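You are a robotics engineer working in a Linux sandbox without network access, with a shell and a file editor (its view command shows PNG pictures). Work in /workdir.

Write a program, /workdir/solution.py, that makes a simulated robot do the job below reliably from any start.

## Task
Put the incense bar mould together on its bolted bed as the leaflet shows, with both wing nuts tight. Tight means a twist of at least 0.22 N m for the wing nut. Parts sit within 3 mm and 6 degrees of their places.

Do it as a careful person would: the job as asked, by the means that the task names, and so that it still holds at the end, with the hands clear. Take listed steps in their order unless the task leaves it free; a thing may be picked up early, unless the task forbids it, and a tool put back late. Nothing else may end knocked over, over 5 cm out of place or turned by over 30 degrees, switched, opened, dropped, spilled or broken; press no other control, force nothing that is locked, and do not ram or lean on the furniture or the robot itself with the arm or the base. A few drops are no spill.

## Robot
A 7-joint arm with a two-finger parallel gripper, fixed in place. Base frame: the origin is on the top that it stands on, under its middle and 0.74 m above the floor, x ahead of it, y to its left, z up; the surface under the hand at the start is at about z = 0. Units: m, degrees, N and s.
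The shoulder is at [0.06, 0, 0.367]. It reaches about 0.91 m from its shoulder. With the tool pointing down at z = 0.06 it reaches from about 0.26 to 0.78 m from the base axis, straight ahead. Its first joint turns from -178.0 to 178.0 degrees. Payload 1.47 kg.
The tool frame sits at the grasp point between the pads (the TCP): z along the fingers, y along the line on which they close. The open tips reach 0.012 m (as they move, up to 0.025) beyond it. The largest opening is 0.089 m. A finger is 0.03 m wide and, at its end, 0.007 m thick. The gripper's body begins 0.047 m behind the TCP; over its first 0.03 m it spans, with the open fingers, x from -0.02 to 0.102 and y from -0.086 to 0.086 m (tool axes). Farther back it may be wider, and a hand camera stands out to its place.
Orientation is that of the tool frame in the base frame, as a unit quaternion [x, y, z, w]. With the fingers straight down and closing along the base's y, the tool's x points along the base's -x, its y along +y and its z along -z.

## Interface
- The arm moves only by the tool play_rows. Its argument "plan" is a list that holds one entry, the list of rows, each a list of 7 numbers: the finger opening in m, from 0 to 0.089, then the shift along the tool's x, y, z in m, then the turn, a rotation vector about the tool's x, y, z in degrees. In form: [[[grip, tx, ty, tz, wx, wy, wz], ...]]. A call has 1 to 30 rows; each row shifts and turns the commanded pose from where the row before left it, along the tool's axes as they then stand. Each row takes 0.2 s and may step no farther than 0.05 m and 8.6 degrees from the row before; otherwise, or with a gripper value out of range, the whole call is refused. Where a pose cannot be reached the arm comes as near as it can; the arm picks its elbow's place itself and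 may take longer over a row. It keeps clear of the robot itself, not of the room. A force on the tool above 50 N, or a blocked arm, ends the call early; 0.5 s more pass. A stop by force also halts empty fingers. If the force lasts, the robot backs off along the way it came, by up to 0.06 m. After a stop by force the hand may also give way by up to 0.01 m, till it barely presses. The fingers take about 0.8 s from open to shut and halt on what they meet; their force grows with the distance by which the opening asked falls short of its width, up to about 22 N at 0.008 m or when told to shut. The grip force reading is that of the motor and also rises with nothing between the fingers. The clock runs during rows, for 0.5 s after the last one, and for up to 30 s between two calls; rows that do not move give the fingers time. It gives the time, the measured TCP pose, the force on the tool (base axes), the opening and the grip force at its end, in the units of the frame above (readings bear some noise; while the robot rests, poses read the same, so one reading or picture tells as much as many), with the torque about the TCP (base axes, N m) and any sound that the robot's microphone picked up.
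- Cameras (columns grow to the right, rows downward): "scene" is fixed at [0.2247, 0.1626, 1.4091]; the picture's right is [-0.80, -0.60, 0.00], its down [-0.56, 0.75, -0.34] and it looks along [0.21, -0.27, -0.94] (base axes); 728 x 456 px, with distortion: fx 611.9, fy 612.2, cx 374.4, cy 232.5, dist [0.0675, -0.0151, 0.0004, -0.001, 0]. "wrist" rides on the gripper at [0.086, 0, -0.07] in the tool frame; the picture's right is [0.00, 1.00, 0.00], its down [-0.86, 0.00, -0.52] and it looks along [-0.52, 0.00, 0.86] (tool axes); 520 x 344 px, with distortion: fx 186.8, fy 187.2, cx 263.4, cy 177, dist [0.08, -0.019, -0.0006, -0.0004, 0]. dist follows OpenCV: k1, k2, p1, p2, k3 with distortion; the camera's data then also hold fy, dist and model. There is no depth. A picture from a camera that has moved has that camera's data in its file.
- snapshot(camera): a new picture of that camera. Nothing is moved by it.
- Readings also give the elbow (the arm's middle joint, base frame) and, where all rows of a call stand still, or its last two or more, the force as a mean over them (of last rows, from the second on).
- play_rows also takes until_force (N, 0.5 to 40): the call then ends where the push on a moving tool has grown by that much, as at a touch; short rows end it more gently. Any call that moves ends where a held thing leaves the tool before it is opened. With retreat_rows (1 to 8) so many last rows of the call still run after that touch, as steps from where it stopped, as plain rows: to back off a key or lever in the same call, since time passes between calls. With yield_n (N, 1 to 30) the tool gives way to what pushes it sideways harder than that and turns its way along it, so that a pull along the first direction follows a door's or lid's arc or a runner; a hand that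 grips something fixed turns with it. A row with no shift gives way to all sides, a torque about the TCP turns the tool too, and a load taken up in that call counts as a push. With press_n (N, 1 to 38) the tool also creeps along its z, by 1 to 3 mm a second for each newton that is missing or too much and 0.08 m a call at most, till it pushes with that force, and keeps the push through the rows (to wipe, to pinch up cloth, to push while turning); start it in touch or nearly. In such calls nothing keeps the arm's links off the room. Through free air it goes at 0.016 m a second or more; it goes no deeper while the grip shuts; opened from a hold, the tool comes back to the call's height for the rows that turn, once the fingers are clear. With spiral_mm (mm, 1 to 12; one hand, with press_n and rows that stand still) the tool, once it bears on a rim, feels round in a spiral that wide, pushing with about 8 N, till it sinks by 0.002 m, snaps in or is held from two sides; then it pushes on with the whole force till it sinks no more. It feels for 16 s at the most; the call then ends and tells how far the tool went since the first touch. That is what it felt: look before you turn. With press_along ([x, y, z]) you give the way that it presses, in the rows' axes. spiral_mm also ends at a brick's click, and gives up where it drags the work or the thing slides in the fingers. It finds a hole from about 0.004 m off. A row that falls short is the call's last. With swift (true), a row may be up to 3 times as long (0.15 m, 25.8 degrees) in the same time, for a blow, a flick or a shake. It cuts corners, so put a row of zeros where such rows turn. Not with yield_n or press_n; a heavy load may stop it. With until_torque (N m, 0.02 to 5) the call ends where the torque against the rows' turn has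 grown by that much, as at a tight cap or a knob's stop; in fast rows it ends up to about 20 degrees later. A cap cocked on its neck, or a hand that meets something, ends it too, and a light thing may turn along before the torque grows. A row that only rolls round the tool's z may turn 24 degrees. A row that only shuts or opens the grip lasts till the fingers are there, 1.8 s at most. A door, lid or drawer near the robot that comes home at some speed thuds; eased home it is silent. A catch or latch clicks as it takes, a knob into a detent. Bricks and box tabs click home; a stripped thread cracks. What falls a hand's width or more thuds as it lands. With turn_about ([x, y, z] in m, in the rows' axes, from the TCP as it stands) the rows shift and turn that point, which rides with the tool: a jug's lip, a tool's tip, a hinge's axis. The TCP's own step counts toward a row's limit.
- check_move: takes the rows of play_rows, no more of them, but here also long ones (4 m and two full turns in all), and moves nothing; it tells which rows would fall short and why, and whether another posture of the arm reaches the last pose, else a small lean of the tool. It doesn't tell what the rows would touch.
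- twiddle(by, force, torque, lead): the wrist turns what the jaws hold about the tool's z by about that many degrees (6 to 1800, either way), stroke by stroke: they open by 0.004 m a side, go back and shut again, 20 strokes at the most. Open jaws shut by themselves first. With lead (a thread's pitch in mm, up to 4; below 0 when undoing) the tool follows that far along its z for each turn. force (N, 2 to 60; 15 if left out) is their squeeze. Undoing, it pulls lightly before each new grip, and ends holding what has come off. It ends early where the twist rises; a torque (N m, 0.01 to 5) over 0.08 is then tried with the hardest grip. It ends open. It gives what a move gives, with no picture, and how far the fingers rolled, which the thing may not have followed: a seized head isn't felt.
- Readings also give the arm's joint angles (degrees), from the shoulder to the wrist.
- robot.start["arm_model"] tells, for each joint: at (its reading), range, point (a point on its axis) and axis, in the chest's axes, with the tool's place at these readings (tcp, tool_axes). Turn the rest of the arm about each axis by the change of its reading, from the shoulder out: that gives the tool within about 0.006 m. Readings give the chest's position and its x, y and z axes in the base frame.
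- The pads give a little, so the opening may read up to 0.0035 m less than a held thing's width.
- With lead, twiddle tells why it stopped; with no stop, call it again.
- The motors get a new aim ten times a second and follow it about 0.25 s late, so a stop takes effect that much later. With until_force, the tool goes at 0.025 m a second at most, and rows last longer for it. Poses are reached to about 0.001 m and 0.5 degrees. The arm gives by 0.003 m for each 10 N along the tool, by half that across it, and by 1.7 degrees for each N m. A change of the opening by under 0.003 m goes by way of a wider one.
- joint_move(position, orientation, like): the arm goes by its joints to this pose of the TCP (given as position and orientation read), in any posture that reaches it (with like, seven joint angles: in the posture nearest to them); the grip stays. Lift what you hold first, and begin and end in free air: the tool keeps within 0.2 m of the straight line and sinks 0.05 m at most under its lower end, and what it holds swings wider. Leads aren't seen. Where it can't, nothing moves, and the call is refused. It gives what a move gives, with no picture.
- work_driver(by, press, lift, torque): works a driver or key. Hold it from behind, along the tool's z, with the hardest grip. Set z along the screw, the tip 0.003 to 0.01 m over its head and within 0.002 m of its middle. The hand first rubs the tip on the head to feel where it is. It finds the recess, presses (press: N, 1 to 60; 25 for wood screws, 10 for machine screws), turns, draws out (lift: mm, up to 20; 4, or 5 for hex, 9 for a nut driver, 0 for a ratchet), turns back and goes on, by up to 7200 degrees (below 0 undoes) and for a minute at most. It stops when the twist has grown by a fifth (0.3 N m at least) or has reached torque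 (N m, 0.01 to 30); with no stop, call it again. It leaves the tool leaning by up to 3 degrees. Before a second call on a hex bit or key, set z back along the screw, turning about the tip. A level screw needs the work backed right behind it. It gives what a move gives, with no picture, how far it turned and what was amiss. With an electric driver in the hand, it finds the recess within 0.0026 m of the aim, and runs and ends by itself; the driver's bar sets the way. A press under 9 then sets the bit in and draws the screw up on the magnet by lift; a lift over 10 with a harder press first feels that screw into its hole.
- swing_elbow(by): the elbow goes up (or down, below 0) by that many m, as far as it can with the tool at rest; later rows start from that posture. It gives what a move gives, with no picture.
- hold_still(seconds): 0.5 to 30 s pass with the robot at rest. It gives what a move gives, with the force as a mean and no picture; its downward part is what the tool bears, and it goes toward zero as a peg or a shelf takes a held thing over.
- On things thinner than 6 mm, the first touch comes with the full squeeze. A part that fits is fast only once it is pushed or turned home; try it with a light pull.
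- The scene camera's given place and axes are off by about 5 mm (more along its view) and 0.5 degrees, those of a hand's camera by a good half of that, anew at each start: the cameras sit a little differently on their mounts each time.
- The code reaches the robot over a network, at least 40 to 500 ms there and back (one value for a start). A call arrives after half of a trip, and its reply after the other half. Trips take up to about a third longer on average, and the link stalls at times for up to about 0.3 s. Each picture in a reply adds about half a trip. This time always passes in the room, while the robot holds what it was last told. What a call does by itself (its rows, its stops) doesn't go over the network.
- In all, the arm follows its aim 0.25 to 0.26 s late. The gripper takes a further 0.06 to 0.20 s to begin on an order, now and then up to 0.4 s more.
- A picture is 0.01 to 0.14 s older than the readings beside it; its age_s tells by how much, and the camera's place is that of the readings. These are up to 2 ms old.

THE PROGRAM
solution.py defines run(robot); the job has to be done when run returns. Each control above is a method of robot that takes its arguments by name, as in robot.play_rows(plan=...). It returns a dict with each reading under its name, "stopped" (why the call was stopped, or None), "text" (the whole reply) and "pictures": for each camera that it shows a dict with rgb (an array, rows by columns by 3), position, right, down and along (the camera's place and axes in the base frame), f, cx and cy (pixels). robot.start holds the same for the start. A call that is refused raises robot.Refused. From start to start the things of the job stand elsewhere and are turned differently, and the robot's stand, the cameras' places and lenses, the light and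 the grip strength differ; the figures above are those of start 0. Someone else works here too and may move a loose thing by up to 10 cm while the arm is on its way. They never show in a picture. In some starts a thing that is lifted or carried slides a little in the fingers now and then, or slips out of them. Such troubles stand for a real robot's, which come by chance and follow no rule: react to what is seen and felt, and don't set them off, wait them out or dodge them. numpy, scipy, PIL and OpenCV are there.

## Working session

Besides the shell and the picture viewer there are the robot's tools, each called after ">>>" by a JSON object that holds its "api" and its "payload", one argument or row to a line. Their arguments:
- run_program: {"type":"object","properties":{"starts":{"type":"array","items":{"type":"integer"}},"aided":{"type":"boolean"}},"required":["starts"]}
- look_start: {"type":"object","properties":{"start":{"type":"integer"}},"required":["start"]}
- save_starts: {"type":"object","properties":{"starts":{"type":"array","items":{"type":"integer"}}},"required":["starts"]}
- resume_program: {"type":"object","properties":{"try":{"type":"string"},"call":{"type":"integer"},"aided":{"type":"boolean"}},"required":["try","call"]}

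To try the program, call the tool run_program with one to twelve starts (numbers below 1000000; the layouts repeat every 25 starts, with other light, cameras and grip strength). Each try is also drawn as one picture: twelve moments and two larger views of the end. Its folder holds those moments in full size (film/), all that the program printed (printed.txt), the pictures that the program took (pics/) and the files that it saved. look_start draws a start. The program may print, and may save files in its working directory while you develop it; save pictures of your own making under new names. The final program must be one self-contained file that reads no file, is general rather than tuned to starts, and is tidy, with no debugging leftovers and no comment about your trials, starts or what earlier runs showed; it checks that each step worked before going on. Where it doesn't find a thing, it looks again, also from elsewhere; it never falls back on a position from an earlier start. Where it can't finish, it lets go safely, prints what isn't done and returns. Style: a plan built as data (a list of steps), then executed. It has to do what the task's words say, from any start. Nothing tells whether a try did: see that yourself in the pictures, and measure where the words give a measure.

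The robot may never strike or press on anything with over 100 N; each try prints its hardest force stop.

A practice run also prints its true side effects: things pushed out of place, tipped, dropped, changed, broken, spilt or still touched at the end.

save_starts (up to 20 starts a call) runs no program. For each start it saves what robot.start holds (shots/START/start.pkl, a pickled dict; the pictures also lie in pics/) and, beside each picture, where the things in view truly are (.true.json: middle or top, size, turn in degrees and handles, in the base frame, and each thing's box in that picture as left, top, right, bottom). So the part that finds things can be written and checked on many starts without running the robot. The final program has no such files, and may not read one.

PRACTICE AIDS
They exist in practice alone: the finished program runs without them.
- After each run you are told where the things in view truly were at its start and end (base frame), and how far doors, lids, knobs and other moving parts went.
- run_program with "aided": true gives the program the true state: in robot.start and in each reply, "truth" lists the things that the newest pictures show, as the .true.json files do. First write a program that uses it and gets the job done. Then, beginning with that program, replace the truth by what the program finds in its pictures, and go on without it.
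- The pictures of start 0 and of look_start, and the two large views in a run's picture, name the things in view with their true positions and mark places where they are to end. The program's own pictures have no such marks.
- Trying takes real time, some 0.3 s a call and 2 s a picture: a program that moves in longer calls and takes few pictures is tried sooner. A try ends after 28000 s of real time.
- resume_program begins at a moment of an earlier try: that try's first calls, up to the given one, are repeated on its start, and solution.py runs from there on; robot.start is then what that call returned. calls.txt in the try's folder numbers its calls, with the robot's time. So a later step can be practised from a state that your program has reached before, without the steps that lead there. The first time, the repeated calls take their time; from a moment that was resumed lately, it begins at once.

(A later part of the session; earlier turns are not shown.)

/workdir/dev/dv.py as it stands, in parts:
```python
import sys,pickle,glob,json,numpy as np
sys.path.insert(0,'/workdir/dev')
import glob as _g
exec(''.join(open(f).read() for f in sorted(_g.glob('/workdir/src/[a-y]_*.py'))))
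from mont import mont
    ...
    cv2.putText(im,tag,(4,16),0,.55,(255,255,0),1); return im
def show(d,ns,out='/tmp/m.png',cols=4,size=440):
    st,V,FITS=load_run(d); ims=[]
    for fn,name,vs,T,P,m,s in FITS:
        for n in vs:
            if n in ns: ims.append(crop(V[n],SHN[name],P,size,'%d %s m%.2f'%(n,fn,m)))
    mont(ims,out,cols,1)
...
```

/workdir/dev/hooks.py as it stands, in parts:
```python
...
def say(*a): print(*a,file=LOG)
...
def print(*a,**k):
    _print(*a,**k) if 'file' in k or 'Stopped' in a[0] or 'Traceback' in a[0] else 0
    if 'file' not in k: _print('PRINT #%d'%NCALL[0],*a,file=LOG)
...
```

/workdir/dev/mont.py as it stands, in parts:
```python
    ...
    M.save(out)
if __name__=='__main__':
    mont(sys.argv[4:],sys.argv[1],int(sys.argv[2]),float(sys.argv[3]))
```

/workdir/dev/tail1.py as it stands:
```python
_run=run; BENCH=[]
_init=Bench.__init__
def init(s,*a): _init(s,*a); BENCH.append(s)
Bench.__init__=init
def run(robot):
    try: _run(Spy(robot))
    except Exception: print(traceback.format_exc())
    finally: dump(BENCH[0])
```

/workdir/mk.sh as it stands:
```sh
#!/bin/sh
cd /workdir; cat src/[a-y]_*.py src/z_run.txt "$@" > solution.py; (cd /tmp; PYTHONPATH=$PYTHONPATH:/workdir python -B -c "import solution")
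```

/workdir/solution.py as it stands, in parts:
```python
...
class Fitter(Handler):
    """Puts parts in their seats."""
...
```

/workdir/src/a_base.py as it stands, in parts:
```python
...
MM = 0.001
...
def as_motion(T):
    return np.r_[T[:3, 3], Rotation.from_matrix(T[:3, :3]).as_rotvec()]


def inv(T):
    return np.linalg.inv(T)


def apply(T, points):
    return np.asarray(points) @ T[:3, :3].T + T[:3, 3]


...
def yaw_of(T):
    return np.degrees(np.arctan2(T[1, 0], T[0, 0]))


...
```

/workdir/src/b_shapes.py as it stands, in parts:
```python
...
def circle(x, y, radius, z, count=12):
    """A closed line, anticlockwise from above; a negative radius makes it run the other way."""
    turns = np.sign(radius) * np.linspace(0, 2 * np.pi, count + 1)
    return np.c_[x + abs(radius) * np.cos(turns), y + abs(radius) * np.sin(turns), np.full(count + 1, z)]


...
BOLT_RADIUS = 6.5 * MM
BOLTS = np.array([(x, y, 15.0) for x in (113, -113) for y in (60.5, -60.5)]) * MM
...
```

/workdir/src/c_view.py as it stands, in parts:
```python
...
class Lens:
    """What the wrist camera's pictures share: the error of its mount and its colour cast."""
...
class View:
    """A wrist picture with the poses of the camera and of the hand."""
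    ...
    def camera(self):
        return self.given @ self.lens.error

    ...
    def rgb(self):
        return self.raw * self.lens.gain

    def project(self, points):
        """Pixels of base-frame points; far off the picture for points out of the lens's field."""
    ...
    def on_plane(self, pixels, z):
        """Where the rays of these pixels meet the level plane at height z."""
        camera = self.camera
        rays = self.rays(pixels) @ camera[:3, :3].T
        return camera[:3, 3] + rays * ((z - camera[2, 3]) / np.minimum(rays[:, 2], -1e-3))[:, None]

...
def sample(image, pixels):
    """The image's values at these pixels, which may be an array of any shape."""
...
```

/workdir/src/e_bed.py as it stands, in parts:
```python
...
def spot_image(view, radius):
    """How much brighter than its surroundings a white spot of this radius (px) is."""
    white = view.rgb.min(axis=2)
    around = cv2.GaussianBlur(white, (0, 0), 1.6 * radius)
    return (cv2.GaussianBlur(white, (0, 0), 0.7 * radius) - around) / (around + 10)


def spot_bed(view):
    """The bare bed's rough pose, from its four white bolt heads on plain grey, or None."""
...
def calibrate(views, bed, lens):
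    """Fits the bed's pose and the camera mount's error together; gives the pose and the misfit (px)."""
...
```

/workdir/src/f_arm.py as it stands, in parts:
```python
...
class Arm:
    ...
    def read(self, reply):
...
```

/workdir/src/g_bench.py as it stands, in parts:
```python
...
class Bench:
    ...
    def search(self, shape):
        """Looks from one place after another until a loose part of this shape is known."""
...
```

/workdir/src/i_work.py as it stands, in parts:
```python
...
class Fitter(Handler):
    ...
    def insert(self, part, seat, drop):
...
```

View /workdir/runs/027_start108/film.png

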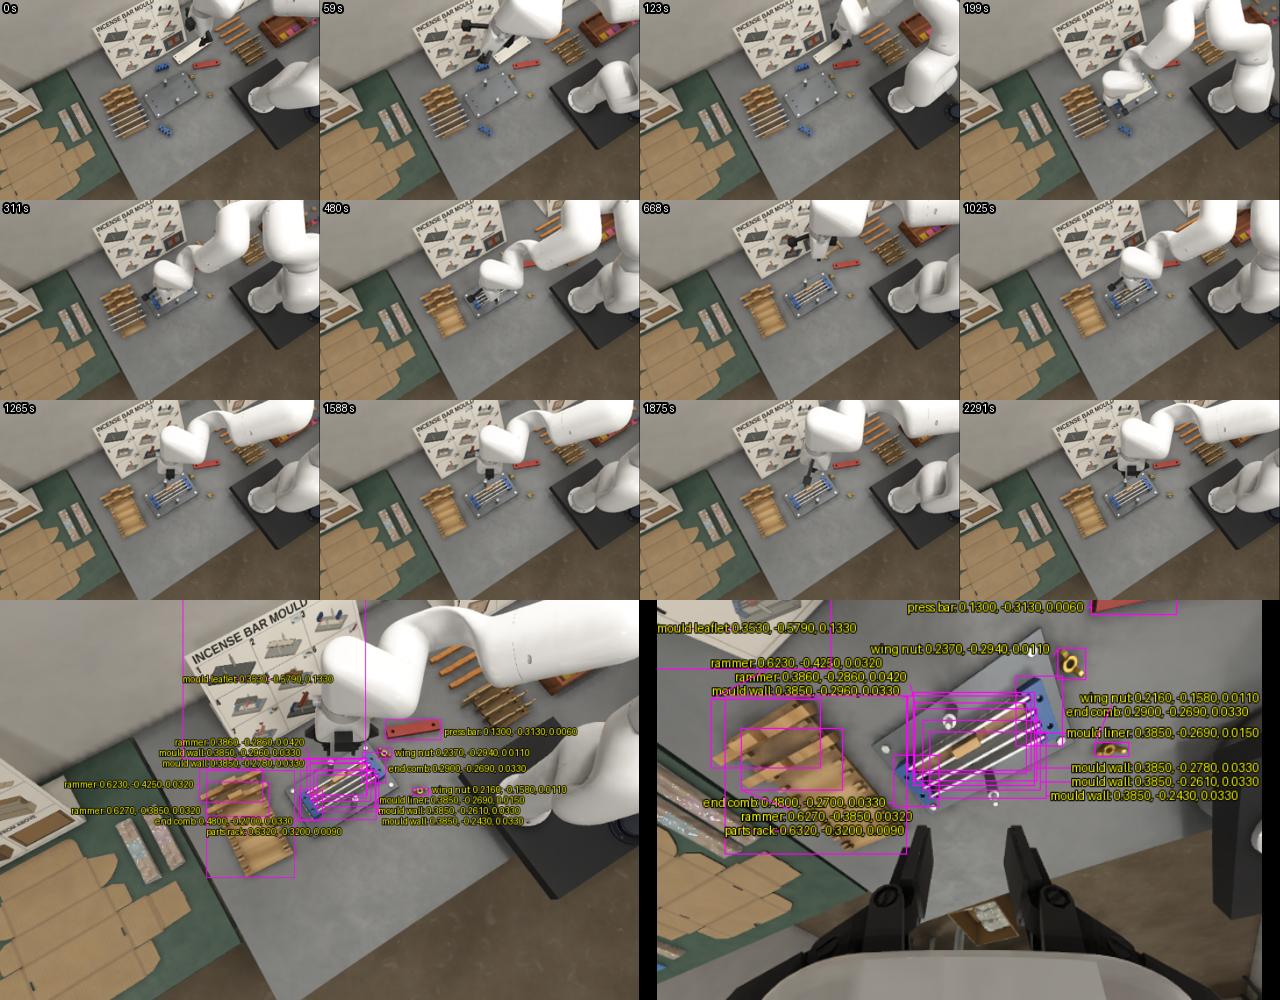

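View /workdir/runs/027_start110/film.png

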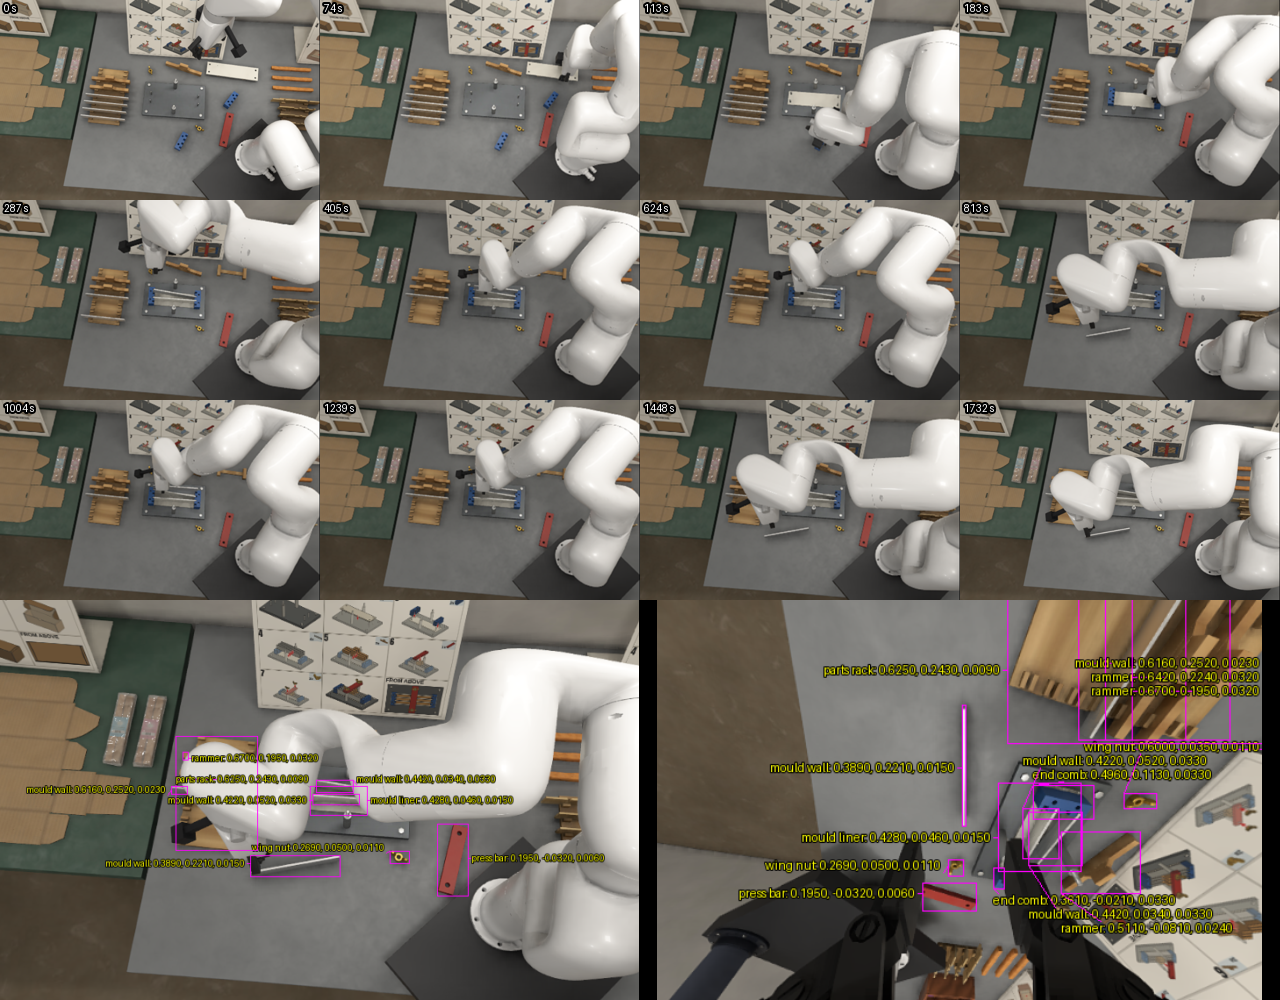

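```bash
cd /workdir; python - <<'E'
import json,glob,numpy as np,sys
sys.path.insert(0,'.')
M=np.array([[0.0,-0.8563,-0.5165,0.08625],[1,0,0,0],[0,-0.5165,0.8563,-0.06995],[0,0,0,1]])
calls={int(l.split()[0]):l.strip() for l in open('runs/027_start108/calls.txt') if l[0].isdigit()}
for n in range(228,300):
    f='runs/027_start108/pics/%03d_wrist.json'%n
    try: j=json.load(open(f))
    except: print(calls[n].replace(' s play_rows',''),end=' | '); continue
    T=np.eye(4); T[:3,:3]=np.c_[j['right'],j['down'],j['along']]; T[:3,3]=j['position']; H=T@np.linalg.inv(M)
    print(calls[n],np.round(H[:3,3]*1000,1))
E
```

```text
228 416.9 | 229 418.5 | 230 419.8 | 231 420.1 s snapshot | 232 422.1 | 233 422.4 s snapshot | 234 427.1 s play_rows [ 429.8 -260.2   89.8]
235 428.5 s joint_move | 236 431.4 s play_rows [ 430.2 -260.   140.3]
237 431.7 s snapshot | 238 434.4 | 239 434.6 s snapshot | 240 436.0 s play_rows [ 664.1 -279.3  107.7]
241 437.1 | 242 438.2 s play_rows [ 666.6 -278.9   70.1]
243 439.4 | 244 441.5 | 245 442.8 | 246 443.9 | 247 445.1 | 248 446.2 | 249 447.8 | 250 449.3 | 251 454.1 | 252 454.3 s snapshot | 253 456.1 s play_rows [ 413.8 -295.6  106.2]
254 456.4 s snapshot | 255 458.2 s play_rows [ 411.2 -297.1  102.9]
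256 459.3 | 257 460.5 | 258 461.6 | 259 464.2 | 260 465.7 | 261 469.2 | 262 471.0 | 263 472.7 | 264 474.5 | 265 476.0 | 266 477.4 s play_rows [ 413.9 -298.1   84. ]
267 477.6 s snapshot | 268 479.6 s play_rows [ 413.6 -296.8  133.9]
269 479.9 s snapshot | 270 482.4 | 271 483.5 s joint_move | 272 486.6 | 273 486.9 s snapshot [ 662.8 -309.8  106.9]
274 489.6 | 275 489.9 s snapshot [ 662.1 -311.4   69.4]
276 491.2 | 277 492.4 | 278 494.5 | 279 495.7 | 280 496.8 | 281 497.9 | 282 499.7 | 283 501.2 | 284 506.2 | 285 506.5 s snapshot | 286 508.6 | 287 508.8 s snapshot | 288 511.0 | 289 513.7 s play_rows [ 414.8 -243.7  107.6]
290 515.3 | 291 518.2 s play_rows [ 411.9 -241.7  103.7]
292 520.0 | 293 521.7 | 294 523.6 | 295 525.2 | 296 526.5 | 297 526.7 s snapshot | 298 528.8 | 299 529.1 s snapshot | 
```

```bash
cd /workdir; cat > dev/pp.py <<'E'
# pp.py RUN a b [pic…] : hand poses of a clean run's pictures (by call number); montage of some → /tmp/m.png
import json,glob,numpy as np,sys,cv2
from scipy.spatial.transform import Rotation as R
M=np.array([[0.0,-0.8563,-0.5165,0.08625],[1,0,0,0],[0,-0.5165,0.8563,-0.06995],[0,0,0,1]])
def pics(run):
    calls=[l.split() for l in open(f'/workdir/runs/{run}/calls.txt') if l[0].isdigit()]
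    sn=[c for c in calls if c[3]=='snapshot']
    fs=sorted(glob.glob(f'/workdir/runs/{run}/pics/*_wrist.json'),key=lambda f:int(f.split('/')[-1].split('_')[0]))[1:]
    out={}
    for c,f in zip(sn,fs):
        j=json.load(open(f)); T=np.eye(4); T[:3,:3]=np.c_[j['right'],j['down'],j['along']]; T[:3,3]=j['position']
        out[int(c[0])]=(c[1],f,j,T@np.linalg.inv(M))
    return out
if __name__=='__main__':
    P=pics(sys.argv[1]); a,b=map(int,sys.argv[2:4])
    for n,(t,f,j,H) in P.items():
        if a<=n<=b: print(n,t,np.round(H[:3,3]*1000,1),np.round(R.from_matrix(H[:3,:3]).as_euler('ZYX',degrees=True),1))
    ims=[]
    for n in map(int,sys.argv[4:]):
        im=cv2.imread(P[n][1].replace('json','png'))[:,130:400]; im=cv2.resize(im,None,fx=1.5,fy=1.5,interpolation=cv2.INTER_CUBIC); cv2.putText(im,str(n),(5,20),0,.7,(0,255,255),2); ims.append(im)
    if ims:
        while len(ims)%min(4,len(ims)): ims.append(ims[0]*0)
        cv2.imwrite('/tmp/m.png',np.vstack([np.hstack(ims[i:i+4]) for i in range(0,len(ims),4)]))
E
python dev/pp.py 027_start110 105 200
```

```text
105 198.9 [627.8 305.3  68.2] [ 4.330e+01  1.000e-01 -1.799e+02]
110 209.0 [466.   72.1 105.1] [ 4.49e+01  1.00e-01 -1.80e+02]
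112 210.9 [463.6  69.7 105.1] [ 44.9  -5.1 180. ]
123 229.4 [462.5  70.5  84.9] [ 44.6   0.6 179.8]
125 231.5 [463.1  70.1 134.5] [ 44.6   0.6 179.8]
129 241.7 [603.8 326.1 108.5] [ 43.1   0.3 179.8]
131 244.6 [607.1 329.9  69.1] [ 43.6   0.  179.9]
141 260.4 [451.   86.2 104.4] [ 44.6  -0.2 180. ]
143 262.3 [450.3  83.2 104.1] [  45.2   -4.6 -179.7]
153 279.8 [451.3  83.7  81.9] [  44.8   -0.5 -179.8]
155 281.9 [452.6  83.5 133.8] [  44.8   -0.6 -179.9]
159 292.5 [583.8 352.2 107.6] [ 43.3   0.2 180. ]
161 295.2 [585.6 349.4  68.5] [  42.8   -0.2 -179.9]
170 310.4 [476.5  58.2 106.4] [  45.     0.6 -179.7]
172 312.3 [474.7  56.1 105. ] [ 45.8  -1.8 179.8]
175 315.8 [472.2  58.3 104.4] [  44.6   -1.6 -179.3]
177 317.7 [473.5  58.2 104.7] [  46.3   -1.3 -179.8]
180 321.5 [471.9  59.6 106. ] [  45.2   -1.5 -179.1]
182 323.3 [474.8  57.2 105.3] [ 46.6  -0.2 179.9]
187 334.6 [477.9  56.5 107.3] [ 46.    8.7 179.9]
197 355.4 [391.2 225.  213.9] [113.9   3.  179.9]
199 358.6 [361.9 121.1 174.2] [ 74.3 -31.7 179.9]
```

```bash
cd /workdir; python dev/pp.py 027_start110 0 0 110 112 123 125
```

```text
(no output)
```

View /tmp/m.png

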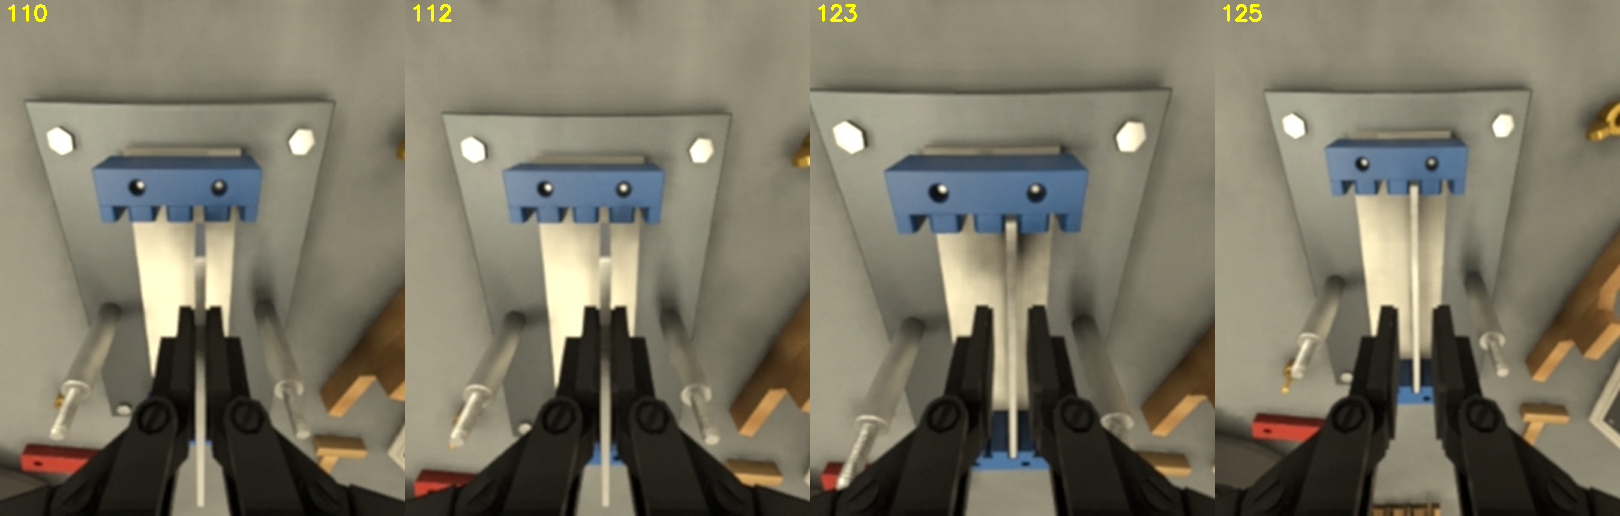

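```bash
cd /workdir; python dev/pp.py 027_start110 0 0 141 153 155 170 172 175 180 187
```

```text
(no output)
```

View /tmp/m.png

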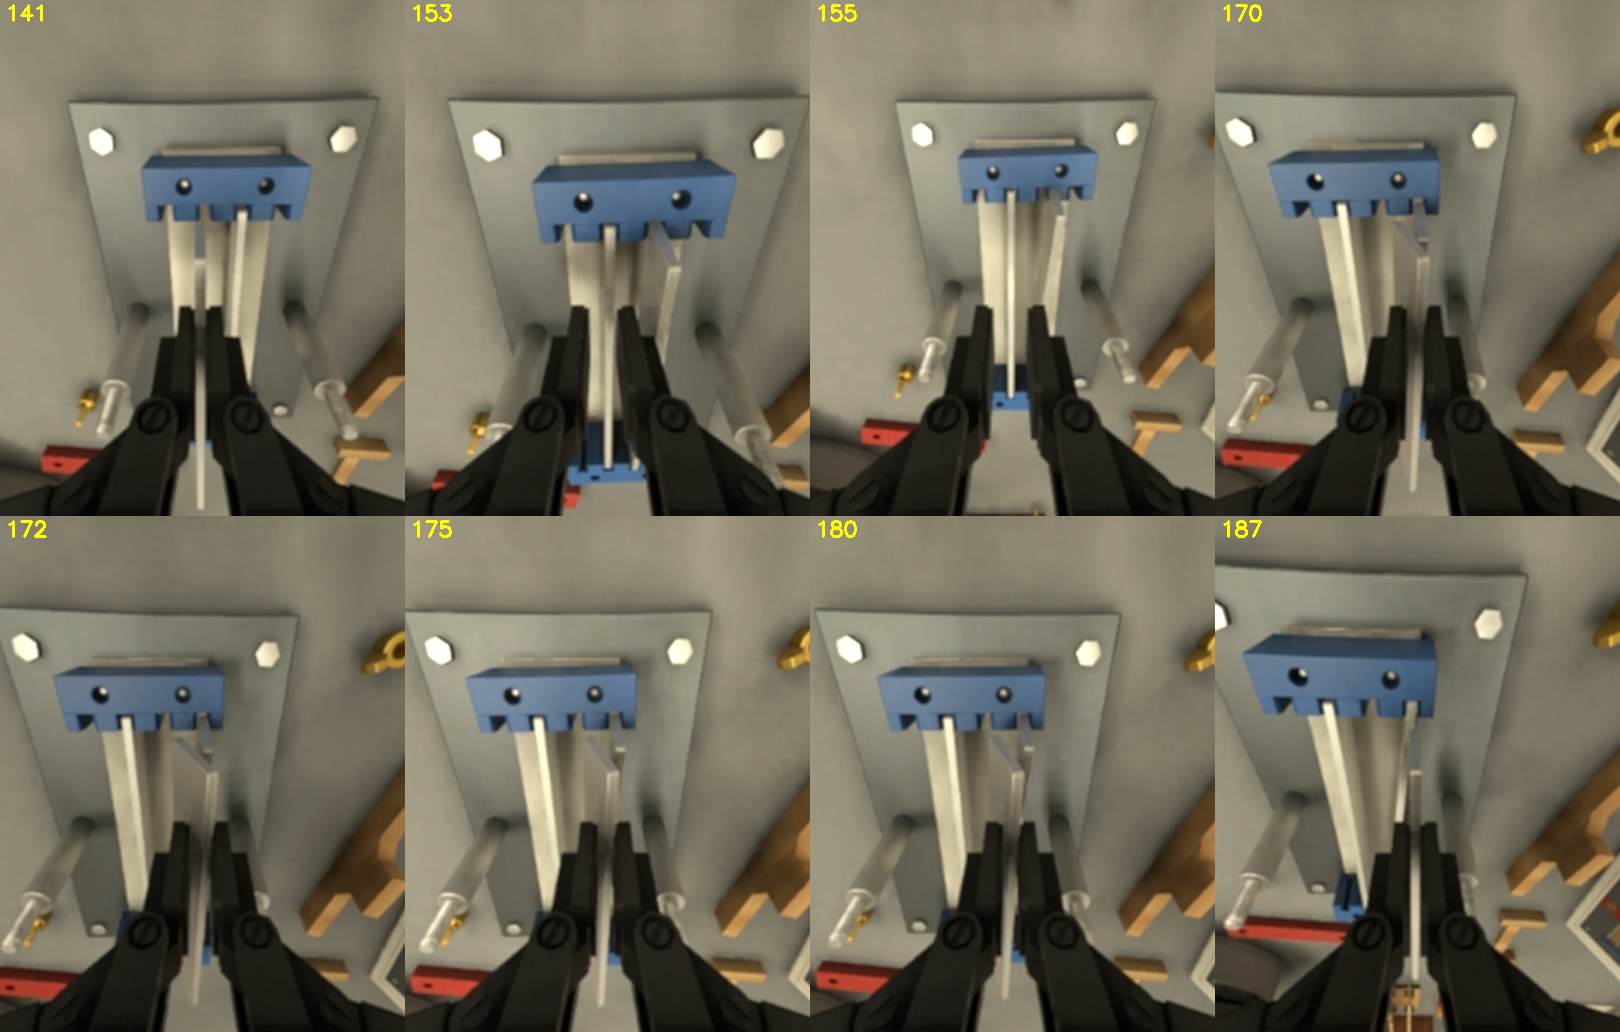

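```bash
cd /workdir; python - <<'E'
import glob,re,numpy as np
rows=[]
for f in sorted(glob.glob('/workdir/runs/0[12]*/log.txt')):
    L=open(f).read().split('\n'); done=0
    for i,l in enumerate(L):
        if 'Done' in l and 'wall in' in l: done+=1
        if l.startswith('let_go wall') and done>=1 and 'lower True' in L[i-1]:
            g=lambda m:(float(re.search(r' p \[([^]]*)\]',m)[1].split()[2]),eval(re.search(r' F (\[[^]]*\])',m)[1]),float(re.search(r' w([\d.]+)',m)[1]))
            z,F,w=g(L[i+1]); rows.append((z,round(float(np.linalg.norm(F)),1),w,f.split('/')[3]))
rows.sort(); print(len(rows),np.percentile([r[0] for r in rows],[0,2,10,50,90,100]))
print(rows[:14]); print([r for r in rows if r[1]>1.8 or r[2]<13.2])
E
python dev/pp.py 027_start108 300 420 | sed 's/e+0[0-9]//g' | cut -c1-45 | paste - - 
```

```text
60 [59.1   59.236 59.9   65.15  67.31  68.3  ]
[(59.1, 2.1, 13.7, '022_start25'), (59.2, 4.6, 13.1, '024_start39'), (59.4, 2.7, 13.3, '023_start47'), (59.6, 3.3, 13.5, '022_start37'), (59.8, 4.9, 13.2, '024_start45'), (59.9, 2.9, 13.2, '022_start42'), (59.9, 4.2, 13.3, '022_start39'), (60.1, 4.3, 13.1, '024_start48'), (60.3, 3.6, 13.6, '024_start39'), (60.4, 3.2, 13.2, '022_start37'), (60.4, 4.2, 13.2, '024_start40'), (60.4, 4.9, 13.6, '022_start44'), (60.8, 3.0, 13.5, '024_start48'), (60.9, 4.3, 13.6, '022_start39')]
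[(59.1, 2.1, 13.7, '022_start25'), (59.2, 4.6, 13.1, '024_start39'), (59.4, 2.7, 13.3, '023_start47'), (59.6, 3.3, 13.5, '022_start37'), (59.8, 4.9, 13.2, '024_start45'), (59.9, 2.9, 13.2, '022_start42'), (59.9, 4.2, 13.3, '022_start39'), (60.1, 4.3, 13.1, '024_start48'), (60.3, 3.6, 13.6, '024_start39'), (60.4, 3.2, 13.2, '022_start37'), (60.4, 4.2, 13.2, '024_start40'), (60.4, 4.9, 13.6, '022_start44'), (60.8, 3.0, 13.5, '024_start48'), (60.9, 4.3, 13.6, '022_start39'), (61.0, 3.0, 13.1, '023_start24'), (61.1, 2.0, 13.7, '022_start27'), (61.1, 3.4, 13.4, '022_start42'), (61.2, 4.2, 13.4, '022_start25'), (61.3, 3.8, 13.4, '023_start47'), (61.4, 2.5, 13.7, '022_start44'), (62.4, 2.8, 13.5, '023_start16'), (62.6, 2.2, 13.6, '022_start28'), (62.8, 3.2, 13.7, '022_start27'), (63.3, 1.9, 13.6, '024_start49'), (63.6, 2.8, 13.3, '024_start40'), (63.7, 3.4, 13.5, '022_start44'), (63.8, 3.2, 14.0, '024_start48'), (64.0, 3.3, 13.6, '022_start40'), (64.4, 2.9, 13.9, '024_start40'), (65.1, 2.3, 13.5, '024_start45'), (65.2, 2.6, 13.9, '024_start39'), (65.3, 2.3, 14.2, '023_start16'), (65.4, 2.6, 13.7, '024_start45'), (65.5, 1.9, 13.7, '023_start47')]
307 543.2 [ 386.1 -286.8  214. ] [  38.4    2	309 547.4 [ 327.7 -236.5  183.6] [ -41.5  -21
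311 551.5 [ 385.5 -287.2  213.8] [-121.6    2	316 567.1 [ 385.2 -286.8  125.5] [0.0 1.0e-01
318 569.4 [ 385.5 -288.3  176.5] [0.0 1.0e-01	326 584.0 [ 386.6 -289.7  215.2] [ 38.3   2.9
328 588.1 [ 327.5 -234.4  181.6] [ -41.5  -22	330 592.2 [ 386.6 -287.9  215.3] [-121.5    2
335 607.8 [ 386.8 -286.7  127.1] [   0.3   -0	337 610.1 [ 386.2 -287.   176.5] [   0.3   -0
345 624.8 [ 386.9 -287.2  212.9] [ 38.6   2.8	347 628.9 [ 330.3 -237.3  183.3] [ -41.6  -21
349 633.0 [ 387.5 -289.   216.6] [-121.5    2	361 687.9 [ 387.1 -294.7  214.3] [ 38.    3. 
363 692.1 [ 331.1 -241.8  183.3] [-41.8 -21.8	365 696.2 [ 388.1 -293.6  214.8] [-122.2    3
377 753.9 [ 387.9 -294.7  217.1] [  37.7    3	379 758.0 [ 330.2 -240.1  179.3] [ -42.1  -22
381 762.1 [ 387.  -292.8  216. ] [-121.7    2	393 820.8 [ 388.4 -291.5  213.6] [ 38.3   2.8
395 824.9 [ 329.  -243.2  182.5] [-41.7 -21.9	397 829.0 [ 388.5 -295.1  216.9] [-122.1    3
408 881.9 [ 387.1 -297.4  212.4] [ 37.8   3.2	410 886.0 [ 330.  -239.4  183.6] [ -42.   -21
412 890.1 [ 387.8 -293.8  216. ] [-121.8    3	416 928.0 [ 383.5 -295.6  213.5] [ 38.1   3.1
418 932.1 [ 334.  -240.4  184. ] [-41.7 -22.1	420 936.2 [ 386.2 -294.3  215.6] [-122.     3
```

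```bash
cd /workdir; sed -n '297,307p;316,326p;335,345p' runs/027_start108/calls.txt | tr '\n' '|'; echo; python - <<'E'
import glob,re,numpy as np
for f in sorted(glob.glob('/workdir/runs/02[0-4]*/log.txt')):
    L=open(f).read().split('\n'); o=[]
    for i,l in enumerate(L):
        if l.startswith('feels_seated'):
            z=lambda m:float(re.search(r' p \[([^]]*)\]',m)[1].split()[2])
            o.append('%.1f%s'%(z(L[i+2]),'' if 'True' in L[i+4] else 'F'))
    print(f.split('/')[3][4:],*o,end=' | ')
E
python dev/pp.py 027_start108 0 0 297 299 316 318
```

```text
297 526.7 s snapshot|298 528.8 s play_rows|299 529.1 s snapshot|300 531.0 s play_rows|301 534.2 s play_rows|302 535.3 s play_rows|303 537.6 s play_rows|304 539.6 s play_rows|305 541.2 s joint_move|306 543.0 s play_rows|307 543.2 s snapshot|316 567.1 s snapshot|317 569.1 s play_rows|318 569.4 s snapshot|319 571.7 s play_rows|320 574.9 s play_rows|321 576.0 s play_rows|322 578.4 s play_rows|323 580.3 s play_rows|324 582.0 s joint_move|325 583.8 s play_rows|326 584.0 s snapshot|335 607.8 s snapshot|336 609.8 s play_rows|337 610.1 s snapshot|338 612.4 s play_rows|339 615.7 s play_rows|340 616.8 s play_rows|341 619.1 s play_rows|342 621.1 s play_rows|343 622.8 s joint_move|344 624.5 s play_rows|345 624.8 s snapshot|
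start10 | start11 | start13 | start5 | start7 | start8 | start26 89.4 89.3 89.1 | start29 89.3 89.4 89.3 | start30 89.4 89.1 89.1 | start32 89.4 89.5 89.4 | start34 89.5F | start36 89.2 89.4 89.4 | start38 89.1 89.2 89.6 | start43 89.5 89.1 89.1 | start25 89.4 89.4 89.5 | start27 89.4 89.4 89.4 | start28 89.2 89.2 89.5 | start37 89.3 89.6 89.3 | start39 89.2 89.4 89.3 | start40 89.2 89.3 89.5 | start42 89.5 89.5 89.3 | start44 89.4 89.4 89.3 | start16 89.4 89.2 89.3 | start21 89.3 89.2 89.4 | start23 89.2 89.3 89.4 | start24 89.2 89.4 89.1 | start47 89.3 89.3 89.5 | start6 89.3 89.2 89.3 | start39 89.0 89.6 89.3 | start40 89.4 89.2 89.4 | start45 89.3 89.3 89.2 | start46 89.6 89.0 89.1 | start48 89.2 89.4 89.1 | start49 89.3 89.2 89.4 | 
```

View /tmp/m.png

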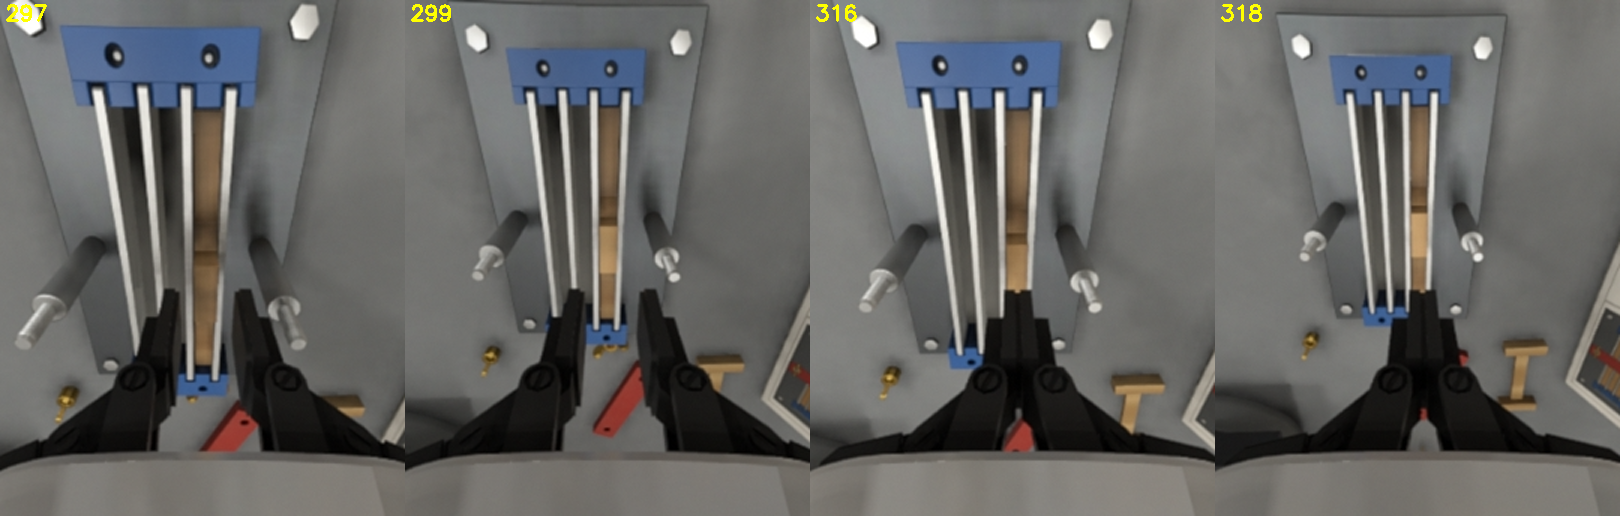

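```bash
cd /workdir; cat > dev/t40.py <<'E'
import sys; sys.path.insert(0,'/workdir'); sys.path.insert(0,'/workdir/dev')
import glob
exec(''.join(open(f).read() for f in sorted(glob.glob('/workdir/src/[a-y]_*.py'))))
from pp import pics
np.set_printoptions(precision=2,suppress=True,linewidth=160)
def views_of(run,lens,upto=10**6):
    V={}
    for n,(t,f,j,H) in pics(run).items():
        if n>upto: break
        j=dict(j); j['rgb']=cv2.imread(f.replace('json','png'))[:,:,::-1]; V[n]=View(j,lens,.089)
    return V
def stock(run,upto=60):
    lens=Lens(); V=views_of(run,lens,upto); vs=list(V.values())
    bed=spot_bed(vs[1])
    table = apply(bed, [(x * MM, y * MM, 0) for x in range(-200, 200, 10) for y in range(-200, 200, 10)])
    lens.gain = 100 / np.median(sample(vs[1].raw, vs[1].project(table)), axis=0)
    bed,_=calibrate(vs[:4],bed,lens); bed,m=calibrate(vs[:8],bed,lens)
    return V,lens,bed,m
if __name__=='__main__':
    for run in sys.argv[1:]:
        V,lens,bed,m=stock(run); print(run,bed[:3,3]*1000,round(yaw_of(bed),2),'misfit %.2f'%m,as_motion(lens.error)*np.r_[[1000]*3,[57.3]*3])
E
python dev/t40.py $(cd runs; ls -d 027*); python - <<'E'
import pickle,glob,numpy as np
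for f in sorted(glob.glob('/workdir/runs/*/views.pkl')):
    try:
        st=pickle.load(open(f,'rb'))[0]; print(f.split('/')[3],np.round(st['bed'][2,3]*1000,1),np.round(st['err'][:3,3]*1000,1),end=' | ')
    except Exception as e: pass
E
```

```text
027_start101 [ 334.58 -269.81   -0.18] 0.05 misfit 0.12 [-3.04  0.02  3.33 -0.09 -0.2  -0.2 ]
010_start5 -0.3 [-0.2  2.3  0.8] | 012_start5 -0.6 [-0.3  1.9  1.1] | 013_start2 0.1 [-0.1 -1.8 -0.9] | 013_start5 -0.9 [-0.1  1.9  1.3] | 014_start10 -0.6 [-1.1  0.4  1.3] | 014_start3 -0.8 [ 0.1  2.5 -0.6] | 014_start4 -0.2 [2.4 0.8 1.2] | 014_start6 0.0 [ 0.1 -2.4  2. ] | 014_start7 -0.4 [ 1.8 -0.8 -3.3] | 014_start8 -0.9 [ 0.3 -0.  -1.9] | 014_start9 0.3 [-0.6  1.3 -1.7] | 016_start15 0.5 [1.3 0.4 1.3] | 016_start17 0.3 [1.2 0.7 3.6] | 016_start22 -0.2 [-0.7 -2.3 -0.9] | 016_start24 0.7 [ 1.1 -1.2 -4.4] | 017_start5 -0.3 [-0.1  2.1  0.9] | 025_start40 0.5 [-1.8 -1.   5.7] | 026_start12 0.5 [-0.  -0.2  1.4] | Traceback (most recent call last):
  File "/workdir/dev/t40.py", line 21, in <module>
    V,lens,bed,m=stock(run); print(run,bed[:3,3]*1000,round(yaw_of(bed),2),'misfit %.2f'%m,as_motion(lens.error)*np.r_[[1000]*3,[57.3]*3])
                 ~~~~~^^^^^
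  File "/workdir/dev/t40.py", line 15, in stock
    table = apply(bed, [(x * MM, y * MM, 0) for x in range(-200, 200, 10) for y in range(-200, 200, 10)])
  File "<string>", line 55, in apply
TypeError: 'NoneType' object is not subscriptable
```

```bash
cd /workdir; sed -i 's/^from scipy.spatial.transform import Rotation as R/&\nnp.set_printoptions(suppress=True)/' dev/pp.py; python dev/pp.py 027_start108 0 60; python dev/t40.py 027_start110 027_start113 027_start120 027_start122
```

```text
4 6.1 [ 388.  -118.9  385.4] [-20.  -16.5 179.8]
6 8.7 [ 336.8 -228.2  316.4] [ -39.5  -16.5 -179.8]
8 13.0 [345.7 200.5 390. ] [ 34.8 -16.7 179.7]
10 17.2 [ 308.4 -247.5  387. ] [ -44.8  -16.2 -180. ]
12 19.4 [ 333.2 -231.6  318.4] [ -40.5  -16.9 -179.9]
14 24.8 [234.4 300.2 386.3] [  60.1  -16.3 -180. ]
16 28.1 [404.5  62.5 388.2] [  10.   -16.4 -179.8]
18 32.8 [ 120.1 -342.4  388.3] [ -79.8  -16.5 -179.8]
20 36.0 [ 329.2 -233.3  319.1] [-40.4 -16.9 179.8]
22 42.5 [ 34.4 345.  384.9] [ 94.9 -16.6 179.7]
24 49.5 [ 496.2 -156.2  386.6] [ -19.7  -19.7 -180. ]
26 53.7 [444.  267.7 381.9] [ 34.9 -19.8 179.8]
28 59.0 [ 387.6 -328.9  384.9] [ -44.9  -20.2 -180. ]
30 61.4 [ 336.2 -234.3  314.4] [ -40.4  -16.9 -179.8]
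34 67.9 [ 129.4 -254.7  316.4] [ -75.    -8.7 -180. ]
38 74.4 [ 549.4 -219.4  297.6] [-23.9 -27.9 179.7]
40 84.6 [ 388.9 -279.8  190.1] [ 90.4  -0.1 179.8]
42 88.3 [ 365.3 -269.5  150. ] [   5.5   -0.1 -179.9]
44 92.2 [ 390.2 -271.7  231. ] [ -84.2   -0.1 -180. ]
46 96.0 [ 402.  -267.6  169.4] [-169.4    0.   179.8]
50 120.3 [ 108.2 -429.5   86.5] [-175.2   -0.1 -179.6]
52 123.4 [ 108.7 -430.8   46.3] [-175.2    0.2  179.9]
027_start110 [426.62  45.76  -0.89] 45.02 misfit 0.18 [ 0.47 -3.6   2.83 -0.1   0.02 -0.01]
027_start113 [ 335.44 -270.92   -0.42] 0.01 misfit 0.17 [-0.43  0.47  0.6  -0.06 -0.18 -0.06]
027_start120 [428.39  45.46   0.02] 45.01 misfit 0.16 [ 1.54 -1.36  0.73  0.11  0.22  0.22]
027_start122 [426.99  46.54  -1.18] 44.96 misfit 0.15 [ 1.21  1.87 -4.14 -0.03 -0.   -0.07]
```

```bash
cd /workdir; python dev/pp.py 027_start108 0 0 6 30 40 42; cat > /tmp/a.py <<'E'
from t40 import *
lens=Lens(); V=views_of('027_start108',lens,50); vs=[V[n] for n in (28,30,34,38,40,42,44,46)]
bed=spot_bed(vs[1]); print(bed[:3,3])
table = apply(bed, [(x * MM, y * MM, 0) for x in range(-200, 200, 10) for y in range(-200, 200, 10)])
lens.gain = 100 / np.median(sample(vs[1].raw, vs[1].project(table)), axis=0); print(lens.gain)
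for k in (4,8):
    bed,m=calibrate(vs[:k],bed,lens); print(bed[:3,3]*1000,round(yaw_of(bed),2),'misfit %.2f'%m,as_motion(lens.error)*np.r_[[1000]*3,[57.3]*3])
lens.gain=np.ones(3,np.float32)
for n in (4,6,10,12,20,28,30):
    view=V[n]; white = cv2.GaussianBlur(view.rgb.min(axis=2), (0, 0), 0.8) + 5
    spots = spot_image(view, max(1.5, BOLT_RADIUS * view.focus[0] / view.camera[2, 3]))
    heads=view.project(apply(bed,BOLTS)); rings = BOLTS[:, None] + circle(0, 0, 12, 0) * MM
    plate = np.array([(x, y, 12) for x in range(-80, 81, 8) for y in range(-64, 65, 8)]) * MM
    around = np.percentile(sample(white, view.project(apply(bed, rings))), 85, axis=1)
    e=lens.error; lens.error=np.eye(4); pl=view.on_plane(heads,.015); ok=spot_bed(view) is not None; lens.error=e
    print(n,ok,sample(spots,heads),sample(white,heads)/around,np.percentile(sample(white, view.project(apply(bed, plate))), [12, 88]),'diag',(np.linalg.norm(pl[[0,1]]-pl[[3,2]],axis=1)-2*np.hypot(*BOLTS[0,:2]))*1000)
E
cd dev; python /tmp/a.py 2>&1 || PYTHONPATH=$PYTHONPATH:/workdir/dev python /tmp/a.py
```

```text
Traceback (most recent call last):
  File "/tmp/a.py", line 1, in <module>
    from t40 import *
ModuleNotFoundError: No module named 't40'
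[ 0.38 -0.27  0.  ]
[0.79 0.79 0.8 ]
[ 387.48 -269.34    0.1 ] 0.14 misfit 0.13 [-3.7   4.97 -9.92  0.55  0.02 -0.21]
[ 385.86 -269.74    0.43] 0.03 misfit 0.19 [ -2.98   3.53 -11.61   0.19   0.09  -0.08]
4 True [0.33 0.36 0.34 0.32] [1.8  1.95 1.86 1.84] [121.86 135.2 ] diag [-6.31 -6.4 ]
6 False [0.33 0.36 0.28 0.35] [1.85 1.88 1.79 1.88] [130.96 152.66] diag [-7.42 -7.42]
10 True [0.32 0.35 0.27 0.28] [1.85 1.88 1.64 1.62] [132.65 159.22] diag [-6.3  -6.33]
12 False [0.32 0.34 0.29 0.35] [1.82 1.84 1.79 1.85] [130.99 153.59] diag [-7.37 -7.37]
20 False [0.34 0.35 0.28 0.34] [1.88 1.88 1.77 1.84] [130.51 153.62] diag [-7.35 -7.36]
28 True [0.31 0.34 0.25 0.3 ] [1.73 1.84 1.7  1.7 ] [139.34 151.99] diag [-6.06 -5.94]
30 True [0.32 0.35 0.27 0.34] [1.83 1.85 1.76 1.77] [128.92 153.17] diag [-7.44 -7.44]
```

View /tmp/m.png

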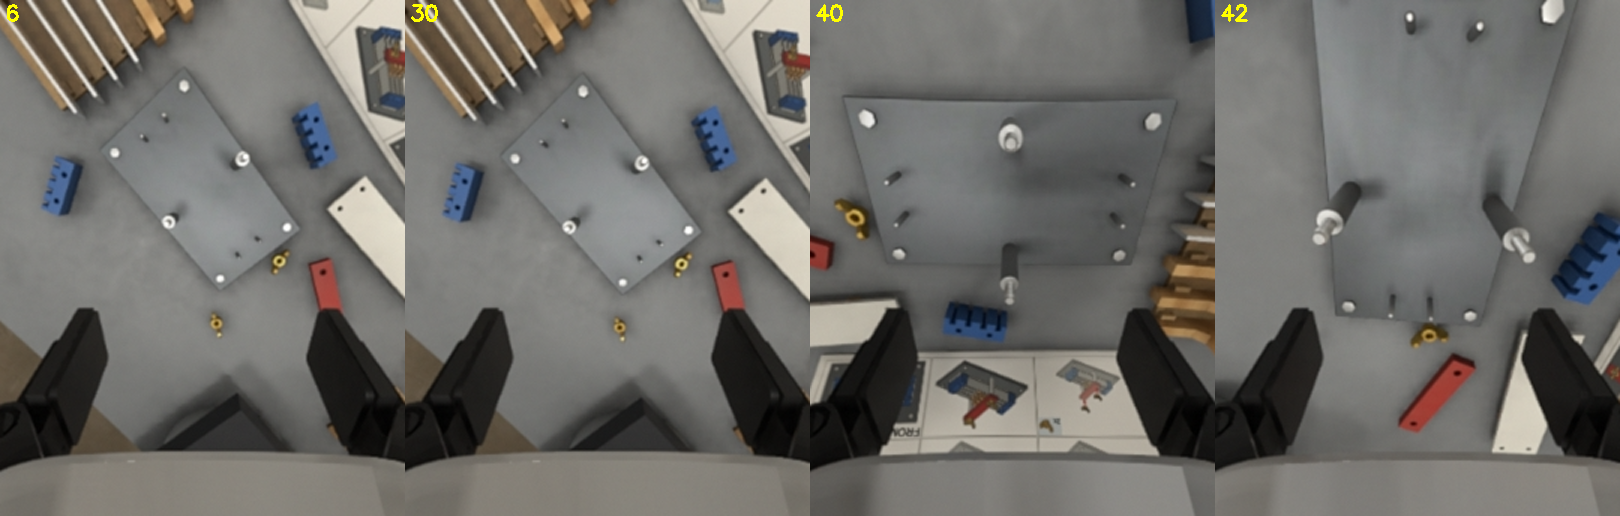

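```bash
cd /workdir; ls -d runs/*start34; grep -n -A6 "feels_seated$\|^feels_seated" runs/021_start34/log.txt | head -12 | cut -c1-200; grep -n -A10 "def feels_seated" runs/021_start34/solution.py; cat > dev/short.py <<'E'
ATTEMPTS=2
_fs=Fitter.feels_seated
def fs(s,shape,seat):
    say('bias',s.arm.bias*1000,'seat',seat[:3,3]*1000); return _fs(s,shape,seat)
Fitter.feels_seated=fs
PLAN=PLAN[:8]
E
./mk.sh dev/hooks.py dev/short.py dev/tail1.py
```

```text
runs/021_start34
422:feels_seated rammer
423-  #279 t574 play n5 d[-0.5 -0.2 34.8] r[-0.  0. -0.]  p [475.7  68.3 116.8] F [0.7, -0.3, -0.1] T [0.01, -0.04, 0.0] w0.2 J [  8  15   1 139   0  26 -35] mean force: [0.12, 0.14, -0.17]
424-  #280 t577 play n11 d[ 0.1  0.  30. ] r[0. 0. 0.] {'until_force': 5} p [476.4  68.2  89.5] F [-0.6, -0.9, 3.8] T [0.01, 0.01, -0.01] w0.2 J [  8  20   1 139  -1  22 -35]
425-  #281 t578 play n2 d[ -0.  -0. -30.] r[0. 0. 0.]  p [475.9  68.3 117.2] F [-0.4, -0.1, -0.2] T [0.01, -0.01, 0.0] w0.2 J [  8  15   1 139  -1  26 -35]
426-PRINT #281 Setback: the rammer does not sit in its place.
427-regroup
428-  #282 t581 play n4 d[  0.   0. -40.] r[0. 0. 0.] {'until_force': 15} p [475.3  68.6 158.1] F [0.3, 0.2, 0.2] T [0.04, 0.02, 0.01] w0.2 J [  8   8   1 139   0  33 -35]
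1626:    def feels_seated(self, shape, seat):
1627-        """Touches the top of a part in this seat with shut fingers; tells whether it is at the right height."""
1628-        arm = self.arm
1629-        touch = backed(hand_pose(apply(seat, (0, 0, shape.size[2])), yaw_of(arm.hand)), tip_depth(0))
1630-        arm.grip = 0.0
1631-        arm.move(raised(touch, 0.025), step=0.015, rest=2)
1632-        touched = arm.lift(-0.03, step=3 * MM, until_force=5)
1633-        felt = touched and abs(arm.hand[2, 3] - touch[2, 3]) < 2.5 * MM
1634-        arm.lift(0.03)
1635-        return felt
1636-
```

>>> {"api": "run_program", "payload": {
  "starts": [108],
  "aided": true
}}

```text
start 108: the program ran to its end; ended at 551 s after 305 calls; force stops 0; side effects: none; picture: runs/028_start108/film.png
truly, at the start (base frame, m): mould liner middle [0.151, -0.425, 0.017], turned -175.0 degrees; end comb middle [0.511, -0.124, 0.015], turned -153.0 degrees; end comb middle [0.345, -0.422, 0.015], turned -102.0 degrees; mould wall middle [0.641, -0.215, 0.023], turned 175.0 degrees; mould wall middle [0.639, -0.246, 0.023], turned 175.0 degrees; mould wall middle [0.636, -0.277, 0.023], turned 175.0 degrees; mould wall middle [0.633, -0.308, 0.023], turned 175.0 degrees; rammer middle [0.63, -0.346, 0.032], turned 175.0 degrees; rammer middle [0.627, -0.385, 0.032], turned 175.0 degrees; rammer middle [0.623, -0.425, 0.032], turned 175.0 degrees; press bar middle [0.13, -0.313, 0.006], turned 68.0 degrees; wing nut middle [0.237, -0.294, 0.011], turned 111.0 degrees; wing nut middle [0.216, -0.158, 0.011], turned 156.0 degrees; mould leaflet middle [0.353, -0.579, 0.133], turned -179.0 degrees; long divider middle [-0.11, -0.298, 0.023], turned -180.0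 degrees; square incense bar middle [-0.11, -0.36, 0.008], turned -90.0 degrees
truly, at the end (base frame, m): mould liner middle [0.385, -0.271, 0.015], turned 180.0 degrees; end comb middle [0.29, -0.27, 0.033], turned -180.0 degrees; end comb middle [0.48, -0.27, 0.033], turned 0.0 degrees; mould wall middle [0.385, -0.278, 0.033], turned -180.0 degrees; mould wall middle [0.385, -0.261, 0.033], turned -180.0 degrees; mould wall middle [0.385, -0.297, 0.033], turned -180.0 degrees; mould wall middle [0.384, -0.244, 0.033], turned -180.0 degrees; rammer middle [0.385, -0.288, 0.042], turned -180.0 degrees; rammer middle [0.627, -0.385, 0.032], turned 175.0 degrees; rammer middle [0.623, -0.425, 0.032], turned 175.0 degrees; press bar middle [0.13, -0.313, 0.006], turned 68.0 degrees; wing nut middle [0.176, -0.215, 0.011], turned 98.0 degrees; wing nut middle [0.216, -0.158, 0.011], turned 156.0 degrees; mould leaflet middle [0.353, -0.579, 0.133], turned -179.0 degrees; parts rack middle [0.632, -0.32, 0.009], turned 175.0 degrees; liner rest middle [0.151, -0.425, 0.007], turned -175.0 degrees
truly, parts that move: brown mailer right inner wall turns from 90 (shut) to 0 (open) degrees: -0 at the start, -0 to -0 on the way, -0 at the end
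Stopped, since there were too many setbacks. Not done: first rammer between the walls.
```

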